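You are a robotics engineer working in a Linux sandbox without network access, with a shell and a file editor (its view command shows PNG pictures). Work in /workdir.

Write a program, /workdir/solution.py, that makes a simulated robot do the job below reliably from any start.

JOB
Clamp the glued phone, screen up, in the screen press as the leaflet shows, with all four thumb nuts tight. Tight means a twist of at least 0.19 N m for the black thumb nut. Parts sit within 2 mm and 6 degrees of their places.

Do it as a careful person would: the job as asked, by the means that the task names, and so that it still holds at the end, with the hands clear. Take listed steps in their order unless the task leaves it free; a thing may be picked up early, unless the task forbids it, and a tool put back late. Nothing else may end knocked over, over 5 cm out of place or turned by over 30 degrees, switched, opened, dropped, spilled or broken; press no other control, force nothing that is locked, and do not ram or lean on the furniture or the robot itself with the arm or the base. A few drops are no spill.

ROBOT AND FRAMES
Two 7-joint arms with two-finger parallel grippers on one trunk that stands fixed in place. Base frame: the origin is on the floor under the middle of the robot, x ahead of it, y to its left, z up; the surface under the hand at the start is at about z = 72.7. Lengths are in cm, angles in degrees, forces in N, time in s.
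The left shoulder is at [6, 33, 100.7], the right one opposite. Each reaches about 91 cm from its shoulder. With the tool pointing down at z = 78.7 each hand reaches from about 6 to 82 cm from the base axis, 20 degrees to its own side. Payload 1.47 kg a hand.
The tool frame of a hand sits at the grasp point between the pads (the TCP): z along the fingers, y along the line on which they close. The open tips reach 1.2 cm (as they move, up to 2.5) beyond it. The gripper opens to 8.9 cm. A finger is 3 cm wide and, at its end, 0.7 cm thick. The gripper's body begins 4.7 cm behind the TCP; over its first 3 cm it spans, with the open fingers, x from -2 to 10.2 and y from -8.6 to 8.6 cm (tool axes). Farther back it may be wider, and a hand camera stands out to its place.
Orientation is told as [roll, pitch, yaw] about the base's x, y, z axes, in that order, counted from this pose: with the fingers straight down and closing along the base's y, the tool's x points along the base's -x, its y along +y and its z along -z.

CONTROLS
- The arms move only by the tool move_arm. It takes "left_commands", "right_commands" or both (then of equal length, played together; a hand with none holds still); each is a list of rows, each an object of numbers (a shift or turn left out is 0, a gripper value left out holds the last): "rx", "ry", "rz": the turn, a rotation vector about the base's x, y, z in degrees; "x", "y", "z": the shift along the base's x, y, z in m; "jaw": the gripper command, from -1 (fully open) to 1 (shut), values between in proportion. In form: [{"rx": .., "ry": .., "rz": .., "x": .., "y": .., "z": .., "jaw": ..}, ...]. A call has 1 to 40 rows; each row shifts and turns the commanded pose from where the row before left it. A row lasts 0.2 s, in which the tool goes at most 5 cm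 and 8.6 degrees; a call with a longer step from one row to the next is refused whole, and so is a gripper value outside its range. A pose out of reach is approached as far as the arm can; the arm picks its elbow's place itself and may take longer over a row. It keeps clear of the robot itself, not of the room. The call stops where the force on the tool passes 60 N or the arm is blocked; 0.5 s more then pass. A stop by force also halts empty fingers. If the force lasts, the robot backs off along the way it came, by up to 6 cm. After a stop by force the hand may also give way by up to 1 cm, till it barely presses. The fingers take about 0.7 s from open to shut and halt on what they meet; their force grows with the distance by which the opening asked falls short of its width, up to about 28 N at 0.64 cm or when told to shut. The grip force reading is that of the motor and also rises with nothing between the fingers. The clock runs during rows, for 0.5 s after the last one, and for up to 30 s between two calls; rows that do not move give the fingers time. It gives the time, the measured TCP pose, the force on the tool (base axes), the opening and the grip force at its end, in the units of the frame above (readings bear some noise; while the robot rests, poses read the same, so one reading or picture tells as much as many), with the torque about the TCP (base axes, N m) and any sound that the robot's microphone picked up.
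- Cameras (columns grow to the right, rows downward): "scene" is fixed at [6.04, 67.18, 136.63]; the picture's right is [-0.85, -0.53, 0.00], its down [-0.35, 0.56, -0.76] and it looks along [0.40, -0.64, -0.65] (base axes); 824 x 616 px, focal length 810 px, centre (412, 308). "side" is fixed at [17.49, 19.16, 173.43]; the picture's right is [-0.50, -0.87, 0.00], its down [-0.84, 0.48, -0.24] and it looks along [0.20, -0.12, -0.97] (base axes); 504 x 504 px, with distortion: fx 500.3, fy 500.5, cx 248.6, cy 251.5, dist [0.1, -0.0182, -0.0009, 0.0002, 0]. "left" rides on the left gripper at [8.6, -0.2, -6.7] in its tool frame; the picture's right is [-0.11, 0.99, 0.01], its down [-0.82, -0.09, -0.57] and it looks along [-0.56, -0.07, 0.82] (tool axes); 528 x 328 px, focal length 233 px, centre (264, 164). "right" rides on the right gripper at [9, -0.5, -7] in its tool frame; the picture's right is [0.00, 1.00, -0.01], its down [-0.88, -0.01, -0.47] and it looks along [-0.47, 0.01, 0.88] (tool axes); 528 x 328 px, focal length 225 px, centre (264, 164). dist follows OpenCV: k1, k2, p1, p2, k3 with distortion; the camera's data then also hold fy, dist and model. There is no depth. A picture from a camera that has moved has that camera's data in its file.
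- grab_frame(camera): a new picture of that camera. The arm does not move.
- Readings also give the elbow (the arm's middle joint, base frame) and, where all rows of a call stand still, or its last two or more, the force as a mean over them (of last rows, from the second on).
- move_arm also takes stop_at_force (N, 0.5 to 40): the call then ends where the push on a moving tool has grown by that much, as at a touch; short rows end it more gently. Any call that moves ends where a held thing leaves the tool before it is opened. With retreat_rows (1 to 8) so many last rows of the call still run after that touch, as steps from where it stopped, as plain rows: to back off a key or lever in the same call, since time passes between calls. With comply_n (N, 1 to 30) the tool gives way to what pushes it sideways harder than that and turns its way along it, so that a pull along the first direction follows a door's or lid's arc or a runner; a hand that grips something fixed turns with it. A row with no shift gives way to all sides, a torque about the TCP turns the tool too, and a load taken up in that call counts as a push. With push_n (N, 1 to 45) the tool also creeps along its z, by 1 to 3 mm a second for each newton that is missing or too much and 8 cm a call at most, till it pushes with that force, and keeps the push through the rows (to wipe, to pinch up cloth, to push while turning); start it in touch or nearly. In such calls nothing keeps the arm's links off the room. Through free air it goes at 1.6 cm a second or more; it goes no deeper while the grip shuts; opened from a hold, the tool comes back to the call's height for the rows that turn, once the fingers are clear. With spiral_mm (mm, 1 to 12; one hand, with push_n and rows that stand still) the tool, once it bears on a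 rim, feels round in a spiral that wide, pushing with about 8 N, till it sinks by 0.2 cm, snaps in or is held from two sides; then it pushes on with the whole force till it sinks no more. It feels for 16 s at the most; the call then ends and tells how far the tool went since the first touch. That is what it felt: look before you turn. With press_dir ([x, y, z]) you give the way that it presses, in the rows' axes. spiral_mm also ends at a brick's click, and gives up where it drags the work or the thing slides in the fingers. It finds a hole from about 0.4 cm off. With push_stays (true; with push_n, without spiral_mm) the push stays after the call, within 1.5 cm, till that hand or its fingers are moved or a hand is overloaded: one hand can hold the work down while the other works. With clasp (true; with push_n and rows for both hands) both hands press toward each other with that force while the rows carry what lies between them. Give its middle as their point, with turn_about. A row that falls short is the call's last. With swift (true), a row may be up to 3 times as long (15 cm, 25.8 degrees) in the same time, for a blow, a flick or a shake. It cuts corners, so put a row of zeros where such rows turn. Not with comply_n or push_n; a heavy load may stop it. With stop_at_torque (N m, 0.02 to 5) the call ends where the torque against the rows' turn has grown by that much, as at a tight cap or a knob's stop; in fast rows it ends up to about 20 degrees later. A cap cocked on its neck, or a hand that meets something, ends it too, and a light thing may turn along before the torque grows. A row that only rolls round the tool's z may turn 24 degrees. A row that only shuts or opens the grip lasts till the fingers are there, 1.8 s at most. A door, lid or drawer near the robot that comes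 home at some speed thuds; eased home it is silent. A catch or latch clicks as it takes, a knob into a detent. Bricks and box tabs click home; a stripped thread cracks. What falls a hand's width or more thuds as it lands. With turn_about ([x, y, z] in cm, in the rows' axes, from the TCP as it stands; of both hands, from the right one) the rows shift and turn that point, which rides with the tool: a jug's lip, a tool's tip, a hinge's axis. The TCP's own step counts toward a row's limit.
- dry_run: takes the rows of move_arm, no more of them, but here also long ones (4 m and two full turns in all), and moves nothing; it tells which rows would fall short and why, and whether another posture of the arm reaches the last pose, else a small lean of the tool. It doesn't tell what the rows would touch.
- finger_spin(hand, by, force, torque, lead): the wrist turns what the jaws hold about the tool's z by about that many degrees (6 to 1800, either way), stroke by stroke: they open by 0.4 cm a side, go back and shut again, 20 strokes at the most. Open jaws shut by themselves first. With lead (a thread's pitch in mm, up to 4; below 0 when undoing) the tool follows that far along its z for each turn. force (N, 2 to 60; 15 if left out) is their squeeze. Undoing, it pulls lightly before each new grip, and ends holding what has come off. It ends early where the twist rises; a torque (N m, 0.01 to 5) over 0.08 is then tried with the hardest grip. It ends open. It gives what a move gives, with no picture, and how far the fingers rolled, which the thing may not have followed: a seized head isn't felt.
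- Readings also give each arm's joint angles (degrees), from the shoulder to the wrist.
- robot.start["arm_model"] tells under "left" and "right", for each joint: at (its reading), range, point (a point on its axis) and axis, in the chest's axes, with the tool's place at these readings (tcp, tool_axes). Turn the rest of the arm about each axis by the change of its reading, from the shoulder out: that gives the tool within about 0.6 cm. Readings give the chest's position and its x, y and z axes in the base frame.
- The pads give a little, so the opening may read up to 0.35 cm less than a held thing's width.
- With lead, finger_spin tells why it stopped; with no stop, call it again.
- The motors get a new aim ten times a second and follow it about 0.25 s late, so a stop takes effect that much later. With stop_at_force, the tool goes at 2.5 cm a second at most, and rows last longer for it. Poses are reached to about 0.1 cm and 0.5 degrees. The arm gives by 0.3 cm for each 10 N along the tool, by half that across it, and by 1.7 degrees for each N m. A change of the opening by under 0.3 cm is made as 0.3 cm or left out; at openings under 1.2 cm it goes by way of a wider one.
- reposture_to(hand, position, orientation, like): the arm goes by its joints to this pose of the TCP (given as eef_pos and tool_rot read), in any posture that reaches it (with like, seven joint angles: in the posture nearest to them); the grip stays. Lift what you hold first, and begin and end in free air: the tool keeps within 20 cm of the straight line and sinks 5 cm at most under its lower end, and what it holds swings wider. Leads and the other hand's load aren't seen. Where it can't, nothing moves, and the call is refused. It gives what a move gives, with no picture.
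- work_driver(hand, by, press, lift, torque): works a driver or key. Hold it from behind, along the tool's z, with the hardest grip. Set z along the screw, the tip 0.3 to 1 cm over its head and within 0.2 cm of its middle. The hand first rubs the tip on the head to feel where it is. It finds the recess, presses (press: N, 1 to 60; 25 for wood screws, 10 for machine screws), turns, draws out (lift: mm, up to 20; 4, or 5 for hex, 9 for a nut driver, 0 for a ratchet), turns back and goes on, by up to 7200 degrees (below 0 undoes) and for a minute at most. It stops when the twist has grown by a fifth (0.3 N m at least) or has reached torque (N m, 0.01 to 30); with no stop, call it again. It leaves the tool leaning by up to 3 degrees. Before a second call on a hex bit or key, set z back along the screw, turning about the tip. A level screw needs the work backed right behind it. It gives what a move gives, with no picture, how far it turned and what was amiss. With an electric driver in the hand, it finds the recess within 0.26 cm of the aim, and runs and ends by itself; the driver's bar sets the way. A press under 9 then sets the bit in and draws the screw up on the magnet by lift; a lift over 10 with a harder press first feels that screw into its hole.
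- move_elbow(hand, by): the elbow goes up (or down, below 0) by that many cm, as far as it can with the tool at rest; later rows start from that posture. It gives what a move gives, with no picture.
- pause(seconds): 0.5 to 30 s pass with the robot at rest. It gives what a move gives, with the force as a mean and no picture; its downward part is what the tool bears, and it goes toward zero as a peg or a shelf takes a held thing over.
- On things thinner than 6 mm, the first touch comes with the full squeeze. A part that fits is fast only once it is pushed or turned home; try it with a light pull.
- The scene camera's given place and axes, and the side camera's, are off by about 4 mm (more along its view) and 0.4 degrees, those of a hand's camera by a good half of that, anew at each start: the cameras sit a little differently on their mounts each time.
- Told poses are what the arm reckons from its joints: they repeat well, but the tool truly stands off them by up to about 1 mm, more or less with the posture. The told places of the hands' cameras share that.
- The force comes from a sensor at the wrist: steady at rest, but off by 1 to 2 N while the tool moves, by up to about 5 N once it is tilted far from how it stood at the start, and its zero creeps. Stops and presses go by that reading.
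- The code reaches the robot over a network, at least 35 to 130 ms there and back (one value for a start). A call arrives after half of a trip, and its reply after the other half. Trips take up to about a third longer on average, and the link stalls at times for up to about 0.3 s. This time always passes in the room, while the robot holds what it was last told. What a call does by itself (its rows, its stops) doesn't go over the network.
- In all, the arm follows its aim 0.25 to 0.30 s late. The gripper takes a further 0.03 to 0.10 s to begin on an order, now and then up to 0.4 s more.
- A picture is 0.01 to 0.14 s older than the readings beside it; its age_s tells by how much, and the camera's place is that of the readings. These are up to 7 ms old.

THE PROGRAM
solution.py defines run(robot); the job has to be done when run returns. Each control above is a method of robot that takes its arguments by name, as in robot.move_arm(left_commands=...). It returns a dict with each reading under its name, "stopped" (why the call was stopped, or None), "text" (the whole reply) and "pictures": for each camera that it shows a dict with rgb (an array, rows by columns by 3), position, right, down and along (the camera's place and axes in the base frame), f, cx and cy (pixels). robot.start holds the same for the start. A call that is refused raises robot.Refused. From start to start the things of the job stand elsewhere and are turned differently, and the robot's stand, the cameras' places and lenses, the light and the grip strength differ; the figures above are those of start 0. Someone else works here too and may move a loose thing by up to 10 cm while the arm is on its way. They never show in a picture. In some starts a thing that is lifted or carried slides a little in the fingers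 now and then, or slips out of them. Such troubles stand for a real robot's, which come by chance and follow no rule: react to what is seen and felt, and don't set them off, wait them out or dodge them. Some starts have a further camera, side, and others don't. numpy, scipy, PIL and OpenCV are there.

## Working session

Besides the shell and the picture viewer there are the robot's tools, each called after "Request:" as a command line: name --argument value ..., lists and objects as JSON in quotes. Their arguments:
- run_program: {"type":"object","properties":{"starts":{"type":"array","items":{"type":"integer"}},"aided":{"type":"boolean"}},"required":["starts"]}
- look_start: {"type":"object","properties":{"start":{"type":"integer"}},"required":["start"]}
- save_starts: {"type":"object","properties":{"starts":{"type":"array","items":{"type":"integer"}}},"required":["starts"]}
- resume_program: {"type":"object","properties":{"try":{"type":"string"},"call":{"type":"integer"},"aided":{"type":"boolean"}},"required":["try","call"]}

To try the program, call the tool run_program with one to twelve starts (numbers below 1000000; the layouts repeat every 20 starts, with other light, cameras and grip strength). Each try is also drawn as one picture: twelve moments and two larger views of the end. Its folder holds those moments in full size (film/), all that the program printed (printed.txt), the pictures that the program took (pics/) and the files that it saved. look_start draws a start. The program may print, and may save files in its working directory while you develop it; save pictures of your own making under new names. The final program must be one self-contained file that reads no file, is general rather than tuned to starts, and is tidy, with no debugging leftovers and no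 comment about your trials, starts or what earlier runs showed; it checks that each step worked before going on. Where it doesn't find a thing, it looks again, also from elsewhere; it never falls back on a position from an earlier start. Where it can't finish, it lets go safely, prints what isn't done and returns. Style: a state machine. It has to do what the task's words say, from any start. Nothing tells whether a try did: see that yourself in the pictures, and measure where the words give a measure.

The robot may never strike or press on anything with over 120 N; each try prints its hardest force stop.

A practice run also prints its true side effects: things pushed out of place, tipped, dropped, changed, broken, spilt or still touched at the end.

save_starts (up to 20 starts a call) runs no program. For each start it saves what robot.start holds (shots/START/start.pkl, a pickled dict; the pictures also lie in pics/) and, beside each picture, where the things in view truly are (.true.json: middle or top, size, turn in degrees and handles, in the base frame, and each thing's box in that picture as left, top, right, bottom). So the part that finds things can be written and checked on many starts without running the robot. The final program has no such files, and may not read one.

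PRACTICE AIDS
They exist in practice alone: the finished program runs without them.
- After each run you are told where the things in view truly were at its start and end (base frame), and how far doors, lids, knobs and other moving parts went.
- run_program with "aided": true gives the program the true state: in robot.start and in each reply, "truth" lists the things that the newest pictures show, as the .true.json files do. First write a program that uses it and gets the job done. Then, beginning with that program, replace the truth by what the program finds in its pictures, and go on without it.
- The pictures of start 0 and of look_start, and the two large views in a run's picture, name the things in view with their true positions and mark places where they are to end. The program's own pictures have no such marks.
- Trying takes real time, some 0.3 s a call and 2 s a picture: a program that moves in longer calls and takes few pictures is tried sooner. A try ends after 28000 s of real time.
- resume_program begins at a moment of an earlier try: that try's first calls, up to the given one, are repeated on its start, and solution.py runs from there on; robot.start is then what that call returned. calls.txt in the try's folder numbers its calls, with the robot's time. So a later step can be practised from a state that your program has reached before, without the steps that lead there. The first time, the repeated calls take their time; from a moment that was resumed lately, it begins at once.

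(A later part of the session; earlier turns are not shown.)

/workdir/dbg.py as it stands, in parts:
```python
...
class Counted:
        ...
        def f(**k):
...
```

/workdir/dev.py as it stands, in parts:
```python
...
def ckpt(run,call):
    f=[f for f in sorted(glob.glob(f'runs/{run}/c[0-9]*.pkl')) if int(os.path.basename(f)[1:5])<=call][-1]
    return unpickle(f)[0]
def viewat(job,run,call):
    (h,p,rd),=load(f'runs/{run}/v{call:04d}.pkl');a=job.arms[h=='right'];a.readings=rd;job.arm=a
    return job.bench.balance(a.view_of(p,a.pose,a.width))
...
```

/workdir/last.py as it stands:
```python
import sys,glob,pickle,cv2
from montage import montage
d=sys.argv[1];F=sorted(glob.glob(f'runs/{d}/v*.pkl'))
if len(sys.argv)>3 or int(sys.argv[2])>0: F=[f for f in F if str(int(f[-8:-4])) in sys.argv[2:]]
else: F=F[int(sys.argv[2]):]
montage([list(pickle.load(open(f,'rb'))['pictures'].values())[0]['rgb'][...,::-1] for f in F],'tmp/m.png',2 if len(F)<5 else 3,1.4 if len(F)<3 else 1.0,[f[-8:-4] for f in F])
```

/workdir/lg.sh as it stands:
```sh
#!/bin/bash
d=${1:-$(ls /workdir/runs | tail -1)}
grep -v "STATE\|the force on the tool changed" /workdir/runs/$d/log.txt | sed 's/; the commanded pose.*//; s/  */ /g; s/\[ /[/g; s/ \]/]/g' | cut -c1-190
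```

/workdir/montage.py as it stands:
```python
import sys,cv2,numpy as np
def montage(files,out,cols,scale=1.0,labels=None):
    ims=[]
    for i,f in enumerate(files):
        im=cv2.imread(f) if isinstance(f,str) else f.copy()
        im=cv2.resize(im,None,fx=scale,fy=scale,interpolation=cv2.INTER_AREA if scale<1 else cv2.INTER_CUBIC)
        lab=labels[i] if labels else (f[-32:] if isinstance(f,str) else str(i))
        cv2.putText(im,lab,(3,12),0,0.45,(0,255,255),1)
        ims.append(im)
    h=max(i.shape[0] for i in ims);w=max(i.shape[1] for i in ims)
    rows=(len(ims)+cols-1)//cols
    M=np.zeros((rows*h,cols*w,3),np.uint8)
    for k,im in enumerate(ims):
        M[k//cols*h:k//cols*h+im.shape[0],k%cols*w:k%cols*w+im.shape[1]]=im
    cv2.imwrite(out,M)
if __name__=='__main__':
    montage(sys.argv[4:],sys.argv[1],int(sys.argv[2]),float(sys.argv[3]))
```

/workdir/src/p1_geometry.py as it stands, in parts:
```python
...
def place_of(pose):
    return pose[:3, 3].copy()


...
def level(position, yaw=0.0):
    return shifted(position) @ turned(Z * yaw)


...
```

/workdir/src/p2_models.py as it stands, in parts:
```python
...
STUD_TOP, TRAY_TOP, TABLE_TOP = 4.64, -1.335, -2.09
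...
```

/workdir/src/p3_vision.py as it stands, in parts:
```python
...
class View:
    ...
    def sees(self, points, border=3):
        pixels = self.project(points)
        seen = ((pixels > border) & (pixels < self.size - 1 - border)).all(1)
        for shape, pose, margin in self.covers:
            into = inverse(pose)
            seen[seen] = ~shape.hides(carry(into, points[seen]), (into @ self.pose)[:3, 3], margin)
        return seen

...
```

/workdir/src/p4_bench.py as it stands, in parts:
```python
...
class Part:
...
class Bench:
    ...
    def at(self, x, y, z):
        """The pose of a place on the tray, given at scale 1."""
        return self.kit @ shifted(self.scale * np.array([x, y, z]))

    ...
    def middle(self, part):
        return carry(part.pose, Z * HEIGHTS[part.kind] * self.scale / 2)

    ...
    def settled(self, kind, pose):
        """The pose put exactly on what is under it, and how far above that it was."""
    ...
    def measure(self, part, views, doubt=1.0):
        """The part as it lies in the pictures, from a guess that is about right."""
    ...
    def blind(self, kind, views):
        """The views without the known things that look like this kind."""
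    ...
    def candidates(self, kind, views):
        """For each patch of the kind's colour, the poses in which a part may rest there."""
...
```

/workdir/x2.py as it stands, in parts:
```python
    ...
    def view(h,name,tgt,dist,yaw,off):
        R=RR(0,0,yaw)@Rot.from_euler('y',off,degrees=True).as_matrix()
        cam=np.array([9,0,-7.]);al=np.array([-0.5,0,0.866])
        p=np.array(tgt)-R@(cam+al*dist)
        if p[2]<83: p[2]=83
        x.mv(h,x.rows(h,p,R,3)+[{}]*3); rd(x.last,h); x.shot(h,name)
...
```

```bash
cd /workdir && cat src/p4_bench.py
```

```text
# ---------------------------------------------------------------- the bench

ORDER = dict(dowel=2, mould=1, phone=1, pad=1, sleeve=4, plate=1, washer=4, nut=4)
ROUND = ("dowel", "sleeve", "washer", "nut")
SOFT = ("mould", "pad")
SURE, CERTAIN = 0.5, 0.7  # qualities of a match from which on a part, or one askew, counts as seen
CELL = 0.2  # of the charts in which parts are sought
# The patch of colour by which a part is noticed: half sizes (or radius, 0), and its heights.
PATCHES = dict(mould=(7.9, 2.8, [0.4]), phone=(4.83, 2.5, [0.76]), pad=(7.9, 2.7, [0.5]),
               nut=(0.6, 0, [1.45, 1.9]), plate=(2.86, 0.71, [1.9, 2.6]),
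               sleeve=(0.85, 0, [0.9]), washer=(1.05, 0, [0.3, 1.0]), dowel=(0.45, 0, [0.4, 1.8]))
LOOKALIKES = dict(pad=["phone"], plate=["phone", "pad", "nut"], nut=["phone", "pad"],
                  washer=["phone"], dowel=["nut", "sleeve"])


@dataclass(eq=False)
class Part:
    kind: str
    pose: np.ndarray
    quality: float = 1.0
    seat: int = None  # which of its kind's seats it has
    run: float = 0.0  # of a nut: how far it has been turned down its thread
    snug: bool = False  # and whether it has been tightened


class Bench:
    """What is known of the kit, the leaflet and the parts."""

    def __init__(self, kit, scale):
        self.leaflet = self.table = None
        self.gauged = False  # whether its height has been felt
        self.loose, self.fitted = [], []
        self.kit = self.base = kit  # the poses of the tray and of the press that stands on it
        self.set_scale(scale)

    def set_scale(self, scale):
        self.scale = scale
        self.press = press_shape().scaled(scale)
        self.tray = tray_shape().add(holders_shape()).scaled(scale)
        self.shapes = {kind: part_shape(kind).scaled(scale) for kind in ORDER}

    def move_press(self, pose):
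        self.base = level([*pose[:2, 3], self.base[2, 3]], yaw_of(pose))
        for part in self.fitted:
            part.pose = self.seat(part.kind, part.seat)

    @classmethod
    def find(cls, views):
        """The bench, if the pictures show the tray with the press on it."""
        cell = 0.5
        xs, ys = np.arange(10, 100, cell), np.arange(-80, 70, cell)
        grid = lattice(xs, ys, [TABLE_GUESS + 0.8]).reshape(len(xs), len(ys), 3)
        green, yellow = chart_of(views, "table", grid), chart_of(views, "dowel", grid)
        layers = list(itertools.product(range(-30, 31, 2), (0.97, 1.0, 1.03)))
        scores = np.array([0.5 * stands_out(yellow, LABEL, yaw, 1.5, cell / size)
                           - stands_out(green, TRAY, yaw, 2.0, cell / size)
                           for yaw, size in layers])
        for layer, row, column in peaks(scores, 0.1, 5, 6):
            yaw, size = layers[layer]
            guess = level(grid[row, column] - Z * TRAY_TOP, yaw)
            both = tray_shape().add(press_shape())
            kit = fit(both.scaled(size), guess, views, (0.7, 0.9, 0.7), (0, 0, 1.2),
                      stretch=0.015, slack=0.7)
            size *= kit.scale
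            kit = fit(both.scaled(size), kit.pose, views, 0.3, (0, 0, 0.4), stretch=0.01, slack=0.7)
            size *= kit.scale
            if fit(press_shape().scaled(size), kit.pose, views, 0.1, 0.1, slack=0.7).score > 0.5:
                return cls(kit.pose, size)
        return None

    def find_press(self, views):
        """Follow the press, should it have been pushed on its tray."""
        for reach in (0, 10):
            ways = lattice(spread(-reach, reach, 2.5), spread(-reach, reach, 2.5), [0])
            best = max((fit(self.press, shifted(way) @ self.base, views, (0.7, 0.7, 0),
                            (0, 0, 2 + reach / 2), slack=0.7) for way in ways), key=lambda f: f.score)
            log("again", place_of(best.pose) - place_of(self.base), turn_between(self.base, best.pose)[2], best.score, reach)  #DBG
            if best.score > 0.55:
                if distance(best.pose, self.base) + abs(turn_between(self.base, best.pose)[2]) / 4 > 0.5:
                    self.move_press(best.pose)
                return

    def at(self, x, y, z):
        """The pose of a place on the tray, given at scale 1."""
        return self.kit @ shifted(self.scale * np.array([x, y, z]))

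    def on_press(self, x, y, z):
        return self.base @ shifted(self.scale * np.array([x, y, z]))

    def seat(self, kind, number):
        """The pose in which a part is to end."""
        below = dict(phone=["mould"], pad=["mould", "phone"], plate=["sleeve"],
                     washer=["sleeve", "plate"], nut=["sleeve", "plate", "washer"])
        height = sum(HEIGHTS[other] for other in below.get(kind, ()))
        if kind == "dowel":
            return self.on_press(*HOLES[number], -HOLE_DEPTH)
        return self.on_press(*(STUDS[number] if kind in ROUND else (0, 0)), height)

    def entry(self, kind):
        """The height of a part's underside where it first meets what guides it to its seat."""
        dowels = HEIGHTS["dowel"] - HOLE_DEPTH
        return self.at(0, 0, dict(dowel=0, mould=dowels, phone=0.76, pad=dowels).get(kind, STUD_TOP))[2, 3]

    def free_seats(self, kind):
        taken = [part.seat for part in self.fitted if part.kind == kind]
        return [number for number in range(ORDER[kind]) if number not in taken]

    @property
    def due(self):
        """The kind of part that the leaflet calls for next."""
        return next((kind for kind in ORDER if self.free_seats(kind)), None)

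    def seat_of(self, part):
        """The number of the free seat in or on which a round part stands, else None."""
        for number in self.free_seats(part.kind) if part.kind in ROUND and tilt_of(part.pose) < 10 else ():
            way = place_of(part.pose) - place_of(self.seat(part.kind, number))
            if np.linalg.norm(way[:2]) < 0.4 and way[2] < dict(dowel=1.0, nut=1.2).get(part.kind, 0.3):
                return number
        return None

    def obstacles(self, but=None):
        clouds = [self.cloud(part) for part in self.fitted + self.loose if part is not but]
        return np.vstack([carry(self.kit, self.tray.cloud), carry(self.base, self.press.cloud),
                          self.leaflet] + clouds)

    def middle(self, part):
        return carry(part.pose, Z * HEIGHTS[part.kind] * self.scale / 2)

    def cloud(self, part):
        return carry(part.pose, self.shapes[part.kind].cloud)

    def balance(self, view):
        """Tell a picture the colour that the bare tray has in it."""
        x, y, hx, hy = TRAY
        spots = lattice(spread(x - hx + 1, x + hx - 1, 1), spread(y - hy + 1, y + hy - 1, 1),
                        [TRAY_TOP])
        spots = spots[(spots[:, 0] < -10) | (np.abs(spots[:, 1] + 8) < 1) | (spots[:, 1] < -26)
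                      | (np.abs(spots[:, 1] - 8) < 1) | (spots[:, 0] > 10)]
        colours = view.colours(carry(self.kit, spots * self.scale))
        if len(colours) > 30:
            view.grey = np.median(colours, axis=0)
        return view

    def ground(self, points, parts=(), least=1.5):
        """The height at these points of the faces that are at least twice so wide."""
        height = np.full(len(points), self.at(0, 0, TABLE_TOP)[2, 3])
        things = [(self.tray, self.kit), (self.press, self.base)]
        for shape, pose in things + [(self.shapes[p.kind], p.pose) for p in parts]:
            local = carry(inverse(pose), points)[:, :2]
            for solid in shape.solids[shape.solids[:, 3:5].min(1) > least]:
                over = (np.abs(local - solid[:2]) < solid[3:5]).all(1)
                height[over] = np.maximum(height[over], pose[2, 3] + solid[2] + solid[5])
        return height

    def find_leaflet(self, views):
        guesses = [self.at(x, y, TABLE_TOP + 0.4) @ turned(Z * yaw)
                   for x in (16, 20) for y in spread(-15, 15, 6) for yaw in spread(-21, 21, 7)]
        card, views = leaflet_shape(), [view.behind([(self.tray, self.kit, 0.7)]) for view in views]
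        fits = [fit(card, guess, views, (1.2, 1.8, 0), (0, 0, 2.2), "table", stretch=0.03,
                    pivot=place_of(guess), slack=0.7) for guess in guesses]
        best = max(fits, key=lambda f: f.score * np.sqrt(f.length))
        self.leaflet = carry(best.pose, card.cloud * best.scale)
        log('leaflet', place_of(inverse(self.kit) @ best.pose), yaw_of(best.pose) - yaw_of(self.kit), best.score)  #DBG
        return best.score > 0.6

    def patch(self, part):
        """Points that outline the part's patch of colour."""
        hx, hy, _ = PATCHES[part.kind]
        cloud = self.shapes[part.kind].cloud
        if part.kind in ("phone", "plate"):
            heights = [HEIGHTS[part.kind], cloud[:, 2].max() / self.scale]
            cloud = lattice([-hx, hx], [-hy, hy], heights) * self.scale
        return carry(part.pose, cloud)

    def settled(self, kind, pose):
        """The pose put exactly on what is under it, and how far above that it was."""
        shape = self.shapes[kind]
        if kind in ("dowel", "sleeve", "washer") and tilt_of(pose) > 135:  # both ends are alike
            pose = pose @ turned(X * 180, shape.middle)
        if tilt_of(pose) < (4.0 if kind in ROUND else 1.5):
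            pose = level(place_of(pose), yaw_of(pose))
        elif abs(tilt_of(pose) - 90) < 5:
            pose = turned(swing_between(pose[:3, 2], pose[:3, 2] * [1, 1, 0]), carry(pose, shape.middle)) @ pose
        points = carry(pose, np.vstack([shape.cloud, [0, 0, 0]]))
        pegs = kind == "washer" and tilt_of(pose) < 1
        gap = (points[:, 2] - self.ground(points, self.fitted, 0.6 if pegs else 1.5)).min()
        return shifted(-Z * gap) @ pose, gap

    def measure(self, part, views, doubt=1.0):
        """The part as it lies in the pictures, from a guess that is about right."""
        kind, shape, slant = part.kind, self.shapes[part.kind], tilt_of(part.pose)
        askew = abs(slant - 90 * round(slant / 90)) > 3
        tilt = 4.0 if askew else dict(nut=4.0, plate=2.0, dowel=0.0, sleeve=0.0).get(kind, 1.0)
        yaw = 4.0 if kind not in ROUND else 10.0 if slant > 20 else 0.0
        found = fit(shape, part.pose, views, (0.2 * doubt, 0.2 * doubt, 0.3 if tilt else 0.08),
                    (tilt, tilt, yaw * doubt), kind, slack=0.5)
        rest, gap = self.settled(kind, found.pose)
        leeway = 0.55 if kind == "washer" and tilt_of(rest) < 1 else 0.35
        if abs(gap) < leeway:  # else it rests on something unknown
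            found = fit(shape, rest, views, (0.12, 0.12, 0), (0, 0, yaw / 8), kind, stretch=0.01, slack=0.5)
        part = Part(kind, found.pose)
        colour = overlap(views, kind, self.patch(part))
        if kind == "pad":  # it may be bent
            part.quality = ((found.score + colour) / 2) ** 2 * min(colour / 0.85, 1) * (gap > -leeway)
        else:
            outline = max(found.score, colour) if kind in ("dowel", "sleeve") else found.score  # they gleam
            part.quality = outline ** 2 * min(colour / 0.7, 1)
        part.detail = (found.score, colour)  #DBG
        return part

    def blind(self, kind, views):
        """The views without the known things that look like this kind."""
        x, y, hx, hy = LABEL
        outlines = [self.leaflet] + [self.cloud(p) for p in self.loose
                                     if p.kind in LOOKALIKES.get(kind, ())]
        if kind in ("dowel", "washer"):
            corners = lattice([x - hx, x + hx], [y - hy, y + hy], [TRAY_TOP])
            outlines.append(carry(self.kit, corners * self.scale))
        return [view.without(outlines) for view in views]

    def area(self):
        """A grid of points on the table all round the kit."""
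        xs, ys = np.arange(-36, 28, CELL), np.arange(-56, 56, CELL)
        return carry(self.at(0, 0, TABLE_TOP), lattice(xs, ys, [0])).reshape(len(xs), len(ys), 3)

    def find_table(self, views):
        """Note over which points of the area the table lies."""
        green = (chart_of(views, "table", self.area()) > 0.5).astype(np.uint8)
        green = cv2.morphologyEx(green, cv2.MORPH_OPEN, np.ones((9, 9)))
        hull = cv2.convexHull(cv2.findNonZero(green))
        self.table = cv2.fillConvexPoly(green, hull, 1)

    def candidates(self, kind, views):
        """For each patch of the kind's colour, the poses in which a part may rest there."""
        hx, hy, heights = PATCHES[kind]
        grid, small = self.area(), kind in ROUND
        ground = self.ground(grid.reshape(-1, 3), self.fitted + self.loose * small).reshape(grid.shape[:2])
        near = np.ones((11, 11) if small else (21, 21))
        floors = [np.dstack([grid[..., :2], spill(ground, near)]) for spill in (cv2.dilate, cv2.erode)]
        sign = -1 if kind == "nut" else 1  # a nut is noticed by its bright middle
        charts = [sign * chart_of(views, kind, floor + Z * height) for floor in floors for height in heights]
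        layers = list(itertools.product(charts, [0] if small else range(0, 180, 10)))
        scores = np.array([stands_out(chart, (0, 0, hx, hy), yaw, 0.7, CELL / self.scale)
                           for chart, yaw in layers]) * (cv2.dilate if small else cv2.erode)(self.table, near)
        for layer, row, column in peaks(scores, 0.2, 11, ORDER[kind] + 8):
            places = np.unique([floor[row, column] for floor in floors], axis=0)
            yield [level(place, yaw_of(self.kit) + layers[layer][1]) for place in places]
        for x, y in WASHER_PEGS if kind == "washer" else ():
            yield [self.at(x, y, RISER_TOP)]
        for number in self.free_seats(kind) if kind == self.due and small else ():
            seat = shifted(Z * THREAD * (kind == "nut")) @ self.seat(kind, number)
            yield [seat, shifted(Z * 0.4) @ seat]

    def tumbled(self, kind, views, rest):
        """The part, lying any way near a resting pose, that best covers a patch of its colour."""
        chance, parts = np.random.default_rng(0), [Part(kind, rest)]
        for way, turn in ((0.4, 60), (0.3, 30), (0.15, 15), (0.08, 8)):
            way, turn = (way, turn) if kind in ROUND else (way * np.array([1, 1, 4]), turn / 5)
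            parts += [Part(kind, shifted(chance.normal(0, way, 3))
                           @ turned(chance.normal(0, turn, 3), self.middle(part)) @ part.pose)
                      for part in parts * (240 // len(parts))]
            parts = sorted(parts, key=lambda part: -overlap(views, kind, self.patch(part)))[:6]
        return parts

    def best_of(self, guesses, views):
        if guesses[0].kind == "phone":  # its patch of colour doesn't tell which way round it lies
            guesses = [replace(guess, pose=guess.pose @ turned(Z * a) @ shifted(X * 0.2))
                       for guess in guesses for a in (0, 180)]
        return max((self.measure(guess, views) for guess in guesses), key=lambda part: part.quality)

    def search(self, kind, views, thorough=False):
        """The parts of a kind that the pictures show, the surest first."""
        views, parts = self.blind(kind, views), []
        for rests in self.candidates(kind, views):
            spot = place_of(rests[0]) + Z
            close = sorted(views, key=lambda view: (not view.sees(spot[None], 12)[0],
                                                    np.linalg.norm(place_of(view.pose) - spot)))[:3]
            guesses = [Part(kind, rest) for rest in rests]
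            for rest in rests if kind in ("dowel", "sleeve") else ():
                guesses.append(max((Part(kind, rest @ turned(Z * a) @ shifted(X * b) @ lying(kind, self.scale))
                                    for a in range(0, 180, 20) for b in (-0.6, 0, 0.6)),
                                   key=lambda part: overlap(close, kind, self.patch(part))))
            parts.append(self.best_of(guesses, close))
            if thorough and parts[-1].quality < CERTAIN:
                askew = self.best_of(self.tumbled(kind, close, rests[-1]), close)
                parts += [askew] * bool(askew.quality > CERTAIN)
        found = []
        for part in sorted(parts, key=lambda p: -p.quality):
            if part.quality > SURE and all(np.linalg.norm(self.middle(part) - self.middle(p)) > 1.5 for p in found):
                found.append(part)
        return found

    def take_stock(self, views):
        """Find all the parts that are still loose; one that is due may lie any way."""
        self.loose = []
        for kind in filter(self.free_seats, PATCHES):
            alike = (kind, "dowel") if kind == self.due else ROUND
            fitted = [self.middle(part) for part in self.fitted if part.kind in alike]
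            for thorough in (False, True):
                found = [part for part in self.search(kind, views, thorough) if all(
                    np.linalg.norm((self.middle(part) - other)[:2]) > 1.2 for other in fitted)]
                log("stock", kind, *[f"{self.middle(p)} t{tilt_of(p.pose):.0f} q{p.quality:.2f}" for p in found])  #DBG
                if kind != self.due or len(found) >= len(self.free_seats(kind)):
                    break
            self.loose += found[:len(self.free_seats(kind))]
```

```bash
cd /workdir && sed -n 120,261p src/p2_models.py && python last.py 039_start102 123 125 132 135 && ./lg.sh 039_start102 | grep -E "bench|gauge|stock dowel"
```

```text
STUDS = [(5.63 * a, 4.66 * b) for a, b in CORNERS]
HOLES = [(6.99, 0.0), (-6.99, 0.0)]
HOLE_DEPTH = 0.89
THREAD, PITCH = 0.82, 0.125  # a nut slides down its stud till it is THREAD above the washer
TABLE_GUESS = 72.7  # the height of the table that the job tells; pictures refine it
STUD_TOP, TRAY_TOP, TABLE_TOP = 4.64, -1.335, -2.09
TRAY = (-2.385, 0.12, 14.39, 33.96)  # middle and half sizes, as for those below
PRESS = (0.0, 0.0, 8.925, 6.395)
LABEL = (11.1, 27.0, 0.8, 6.1)
RISERS = [(1.05, 12.6, 5.8, 1.92), (2.0, 21.6, 4.62, 1.92), (1.05, 30.1, 5.8, 1.92),
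          (3.65, -16.5, 4.35, 3.35)]
RISER_TOP = -0.56
PEG_ROW = (-10.45, -16.42, -22.39, -28.36)
WASHER_PEGS = [(-7.8, y) for y in PEG_ROW]
SLEEVE_PEGS = [(-12.0, y) for y in (10.5, 15.85, 21.2, 26.5)]
SOCKETS = [(-13.1, 3.8), (-13.1, -3.8)]
LEAFLET_HALF, LEAFLET_HEIGHT, LEAFLET_LEAN = 20.5, 30.0, 30.0
HEIGHTS = dict(dowel=2.62, mould=0.47, phone=0.76, pad=0.57, sleeve=1.87, plate=0.76,
               washer=0.4, nut=1.45)


def press_shape():
    shape = Shape().block(*PRESS, TRAY_TOP + 0.1, 0, rim=True)
    for x, y in STUDS:
        shape.post(x, y, 0.38, -0.1, STUD_TOP, chamfer=0.08).ring(x, y, STUD_TOP, 0.275)
    for x, y in HOLES:
        shape.ring(x, y, 0, 0.405)
    return shape


def tray_shape():
    return Shape().block(*TRAY, TABLE_TOP, TRAY_TOP, rim=True)


def holders_shape():
    """The pegs, sockets and risers that are fixed on the tray."""
    shape = Shape()
    for x, y in WASHER_PEGS:
        shape.post(x, y, 0.7, TRAY_TOP, RISER_TOP).post(x, y, 0.33, RISER_TOP, -0.15)
    for y in PEG_ROW:
        shape.post(-13.35, y, 0.3, TRAY_TOP, -0.4)
    for x, y in SLEEVE_PEGS:
        shape.post(x, y, 0.33, TRAY_TOP, -0.2)
    for x, y in SOCKETS:
        shape.post(x, y, 0.8, TRAY_TOP, -0.5)
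    for riser in RISERS:
        shape.block(*riser, TRAY_TOP, RISER_TOP)
    return shape


def leaflet_shape():
    """The leaning card; its origin is the middle of its lower edge."""
    up = turned(Y * LEAFLET_LEAN)[:3, 2]
    front, across = np.cross(up, Y), Y * LEAFLET_HALF
    shape = Shape().line(-across, across, front, front)
    for foot in (-across, across):
        shape.line(foot, foot + up * LEAFLET_HEIGHT, front, front)
    grid = lattice(spread(0, LEAFLET_HEIGHT, 1.5), spread(-LEAFLET_HALF, LEAFLET_HALF, 1.5))
    shape.cloud = grid @ [up, Y]
    return shape


def part_shape(kind):
    """A part; its origin is the middle of its underside, x its long axis."""
    shape, top = Shape(), HEIGHTS[kind]
    if kind == "dowel":
        shape.post(0, 0, 0.375, 0, top, chamfer=0.08)
    elif kind == "sleeve":
        shape.post(0, 0, 0.85, 0, top, rim=True).ring(0, 0, top, 0.43).ring(0, 0, 0, 0.43, -Z)
    elif kind == "washer":
        shape.post(0, 0, 1.045, 0, top, rim=True).ring(0, 0, top, 0.445)
    elif kind == "nut":
        shape.post(0, 0, 1.4, 0.5, top).post(0, 0, 0.8, 0, 0.5)
        shape.ring(0, 0, top, 0.38).ring(0, 0, top, 0.61)
    elif kind == "phone":
        shape.block(0, 0, 5.87, 2.78, 0, top, corner=0.7, rim=True)
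        shape.frame(-0.204, 0, top, 4.835, 2.506)  # the screen; the earpiece is toward +x
    elif kind == "plate":
        shape.block(0, 0, 7.35, 6.1, 0, top, corner=0.6, clear=True)
        shape.block(0, 0, 2.86, 0.71, top, 2.85)
    elif kind == "pad":
        shape.block(0, 0, 7.92, 2.7, 0, top, corner=0.7)
    elif kind == "mould":
        shape.block(0, 0, 7.92, 2.8, 0, top, corner=0.7)
        for a, b in CORNERS:
            shape.block(4.25 * a, 3.02 * b, 0.68, 0.18, 0, 0.76)
        for a in (-1, 1):
            shape.block(6.1 * a, 0, 0.15, 2.1, top, 0.76)
    if kind in ("mould", "pad"):
        for x, y in HOLES:
            shape.ring(x, y, top, 0.45 if kind == "pad" else 0.425)
    return shape


def lying(kind, scale):
    """The pose of a dowel or sleeve on its side, along x, in the frame of the spot under it."""
    return (shifted(Z * WIDTHS[kind] * scale / 2) @ turned(Y * 90)
            @ shifted(-Z * HEIGHTS[kind] * scale / 2))


def tip_reach(width):
    """How far the fingertips reach beyond the TCP at an opening."""
    return np.sqrt(5.37 ** 2 - (width / 2 - 0.927) ** 2) - 2.896


def finger_outline(width):
    """The fingers' edges that the hand's camera sees against the room, in the tool frame."""
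    shape = Shape()
    for a, b in (((-1.368, 0.017, -3.2), (-1.368, 0.017, -0.5)),
                 ((-1.1, 0.017, 0), (1.0, 0.017, 0)),
                 ((1.577, 0.27, 0), (1.577, 0.52, 0)),
                 ((1.7, 0.693, -0.4), (1.7, 0.693, -1.3)),
                 ((0.894, 1.391, -2.0), (0.894, 1.391, -3.1))):
        for side in (-1, 1):
            ends = (np.array([a, b]) + [0, width / 2, tip_reach(width)]) * [1, side, 1]
            shape.line(*ends, X, X, step=0.1)
    return shape


def finger_boxes(width, play=0.0):
    """Fingers and knuckles in the tool frame (middles, half sizes), as they open by play."""
    gap, tip = width / 2, tip_reach(width)
    return np.array([(0, side * (gap + hy + play / 4), tip - back, hx, hy + play / 4, hz)
                     for side in (-1, 1) for back, hx, hy, hz in (
                         (0.8, 1.55, 0.35, 0.8), (2.7, 1.6, 0.5, 1.1),
                         (4.9, 1.7, 1.4, 1.1), (7.5, 1.7, 2.3, 1.5))])


def finger_shape(width):
    shape = Shape()
    shape.solids = np.pad(finger_boxes(width), ((0, 0), (0, 2)))
    return shape


SKIN = 0.16  # fingertips touch a surface when pictures put them this far above it
HAND_BOXES = np.array([(8.9, 0, -6.9, 1.8, 2.2, 1.2),  # camera
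                       (8.0, 0, -11.0, 4.3, 2.2, 3.5),  # its back and bracket
                       (0, 0, -7.5, 3.2, 5.8, 2.5),  # housing
                       (0, 0, -20.0, 4.4, 6.2, 10.0),  # wrist
                       (-5.4, 0, -12.6, 1.7, 2.2, 2.7)])  # box on the housing's back


[24] bench [47.85 5.71 74.83] -0.526 0.992
[34] gauge left [47.45 5.53 74.88] -0.946 0.997 0.955
[46] gauge right [47.58 5.76 74.9] -0.636 0.998 0.936
[64] stock dowel [31.09 13.84 74.15] t0 q0.71 [43.13 41.49 74.11] t0 q0.71
```

View /workdir/tmp/m.png

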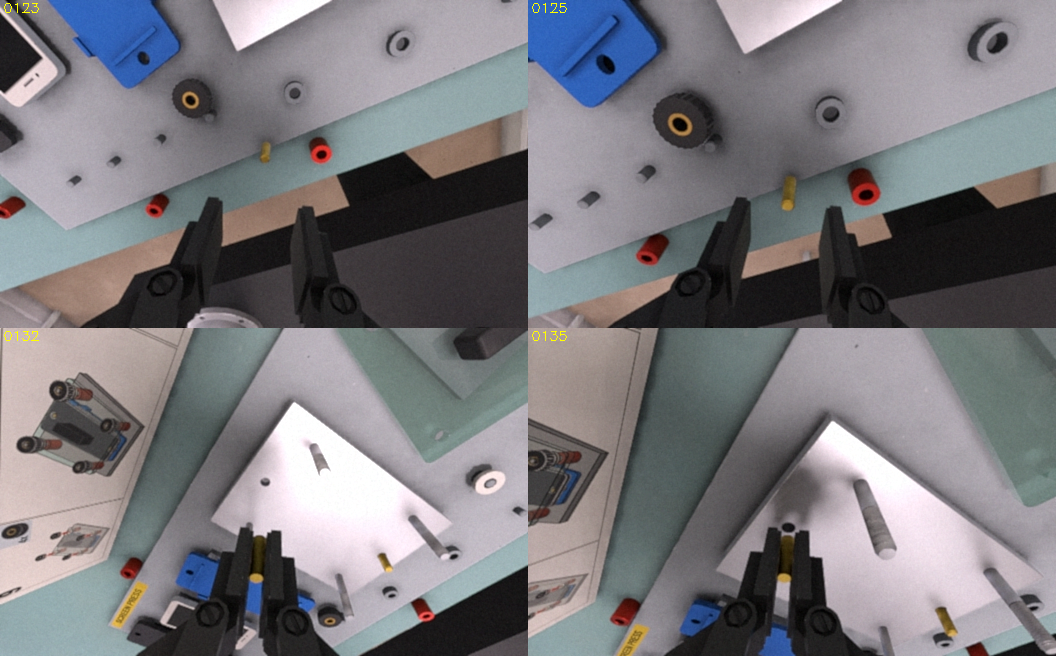

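```bash
cd /workdir && cat t22.py | head -20; cat > t40.py <<'E'
from dev import *
run='039_start102'
job=ckpt(run,64); B=job.bench
calls=[int(f[-8:-4]) for f in sorted(glob.glob(f'runs/{run}/v0*.pkl'))]
V=[viewat(job,run,c) for c in calls if 46<c<=64]
C=[viewat(job,run,c) for c in (123,125)]
for views in (V,C):
  views=B.blind('dowel',views)
  for z in (TABLE_TOP,TRAY_TOP):
    for x in (30.8,31.1):
        rest=level([x,13.75,B.at(0,0,z)[2,3]],0); spot=place_of(rest)+Z
        close = sorted(views, key=lambda view: (not view.sees(spot[None], 12)[0], np.linalg.norm(place_of(view.pose) - spot)))[:3]
        p=B.measure(Part('dowel',rest),close); print(z,x,B.middle(p),p.quality,p.detail,B.settled('dowel',p.pose)[1])
for rests in B.candidates('dowel',B.blind('dowel',V)): print([place_of(r) for r in rests])
E
python t40.py
```

```text
from dev import *
def views(r,b):
    job=ckpt(r,b);F=[int(f[-8:-4]) for f in sorted(glob.glob(f'runs/{r}/v*.pkl'))]
    a=max(int(os.path.basename(f)[1:5]) for f in glob.glob(f'runs/{r}/c*SEARCH.pkl') if int(os.path.basename(f)[1:5])<b)
    return job,[viewat(job,r,c) for c in F if a<c<=b]
CASES=[('034_start1',942,'nut',[62.6,-39.55,75.28]),('034_start12',416,'sleeve',[42.58,27.18,73.62]),('034_start13',49,'washer',[40.01,-29.21,75.16]),('034_start19',236,'pad',[65.91,18.65,73.74]),('034_start9',49,'dowel',[38.48,-15.4,73.42]),('034_start4',585,'washer',[62.4,-23.6,73.85]),('034_start7',150,'plate',[45.3,-27.46,74.79]),('034_start7',131,'sleeve',[31.4,39.6,74.58])]
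if __name__=='__main__':
  ims=[];L=[]
  for r,b,k,c in CASES:
    job,V=views(r,b);B=job.bench;c=np.array(c)
    W=sorted([v for v in V if (np.abs(v.project(c[None])[0]-v.centre)<v.centre).all()],key=lambda v:np.linalg.norm(place_of(v.pose)-c))
    g=Part(k,level(c-Z*HEIGHTS[k]/2*B.scale,yaw_of(B.kit)));m=B.measure(g,B.blind(k,V))
    print(r,k,len(V),len(W),[bool(v.sees(c[None])[0]) for v in W],m.detail,m.quality,B.middle(m))
    for v in (W+W[:1]*3)[:3]: ims.append(zoom(v,[],c,half=30 if k in ROUND else 100,k=4 if k in ROUND else 1.2));L.append(r[9:]+k)
  montage(ims,'tmp/m.png',6,1.0,L)
-2.09 30.8 [31.06 13.83 74.14] 0.7192079875328565 (np.float64(0.8988072960259105), np.float64(0.6231884042918154)) -0.7254926599280225
-2.09 31.1 [31.08 13.84 74.15] 0.7241139971310678 (np.float64(0.9116178544903224), np.float64(0.6099290765722717)) -0.716640675737068
-1.335 30.8 [31.16 13.73 74.86] 0.5996342558407365 (np.float64(0.7780199244846956), np.float64(0.6934306552471273)) 0.0
-1.335 31.1 [31.16 13.74 74.86] 0.6079834021836229 (np.float64(0.7835272484436432), np.float64(0.6932367133013606)) 0.0
-2.09 30.8 [30.84 13.87 74.18] 0.802665094322977 (np.float64(0.8959157852850774), np.float64(0.8226600971713299)) -0.6828082900085093
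-2.09 31.1 [30.86 13.86 74.2 ] 0.7984162739350243 (np.float64(0.8935414226184617), np.float64(0.8243021332934284)) -0.6614368803396928
-1.335 30.8 [31.2  13.65 74.86] 0.879304067112372 (np.float64(0.9377121451236365), np.float64(0.8030534338884681)) 0.0
-1.335 31.1 [31.2  13.65 74.86] 0.8766070529333541 (np.float64(0.9362729585614198), np.float64(0.8030534338884681)) 0.0
[array([43.01, 41.51, 72.82])]
[array([31.23, 13.87, 72.82]), array([31.23, 13.87, 73.57])]
[array([58.97, 38.29, 72.82]), array([58.97, 38.29, 73.57])]
[array([58.75, 36.9 , 73.57])]
[array([25.44, 44.16, 72.82])]
[array([54.43,  5.55, 74.01]), array([54.43,  5.55, 74.41])]
[array([40.6 ,  5.74, 74.01]), array([40.6 ,  5.74, 74.41])]
```

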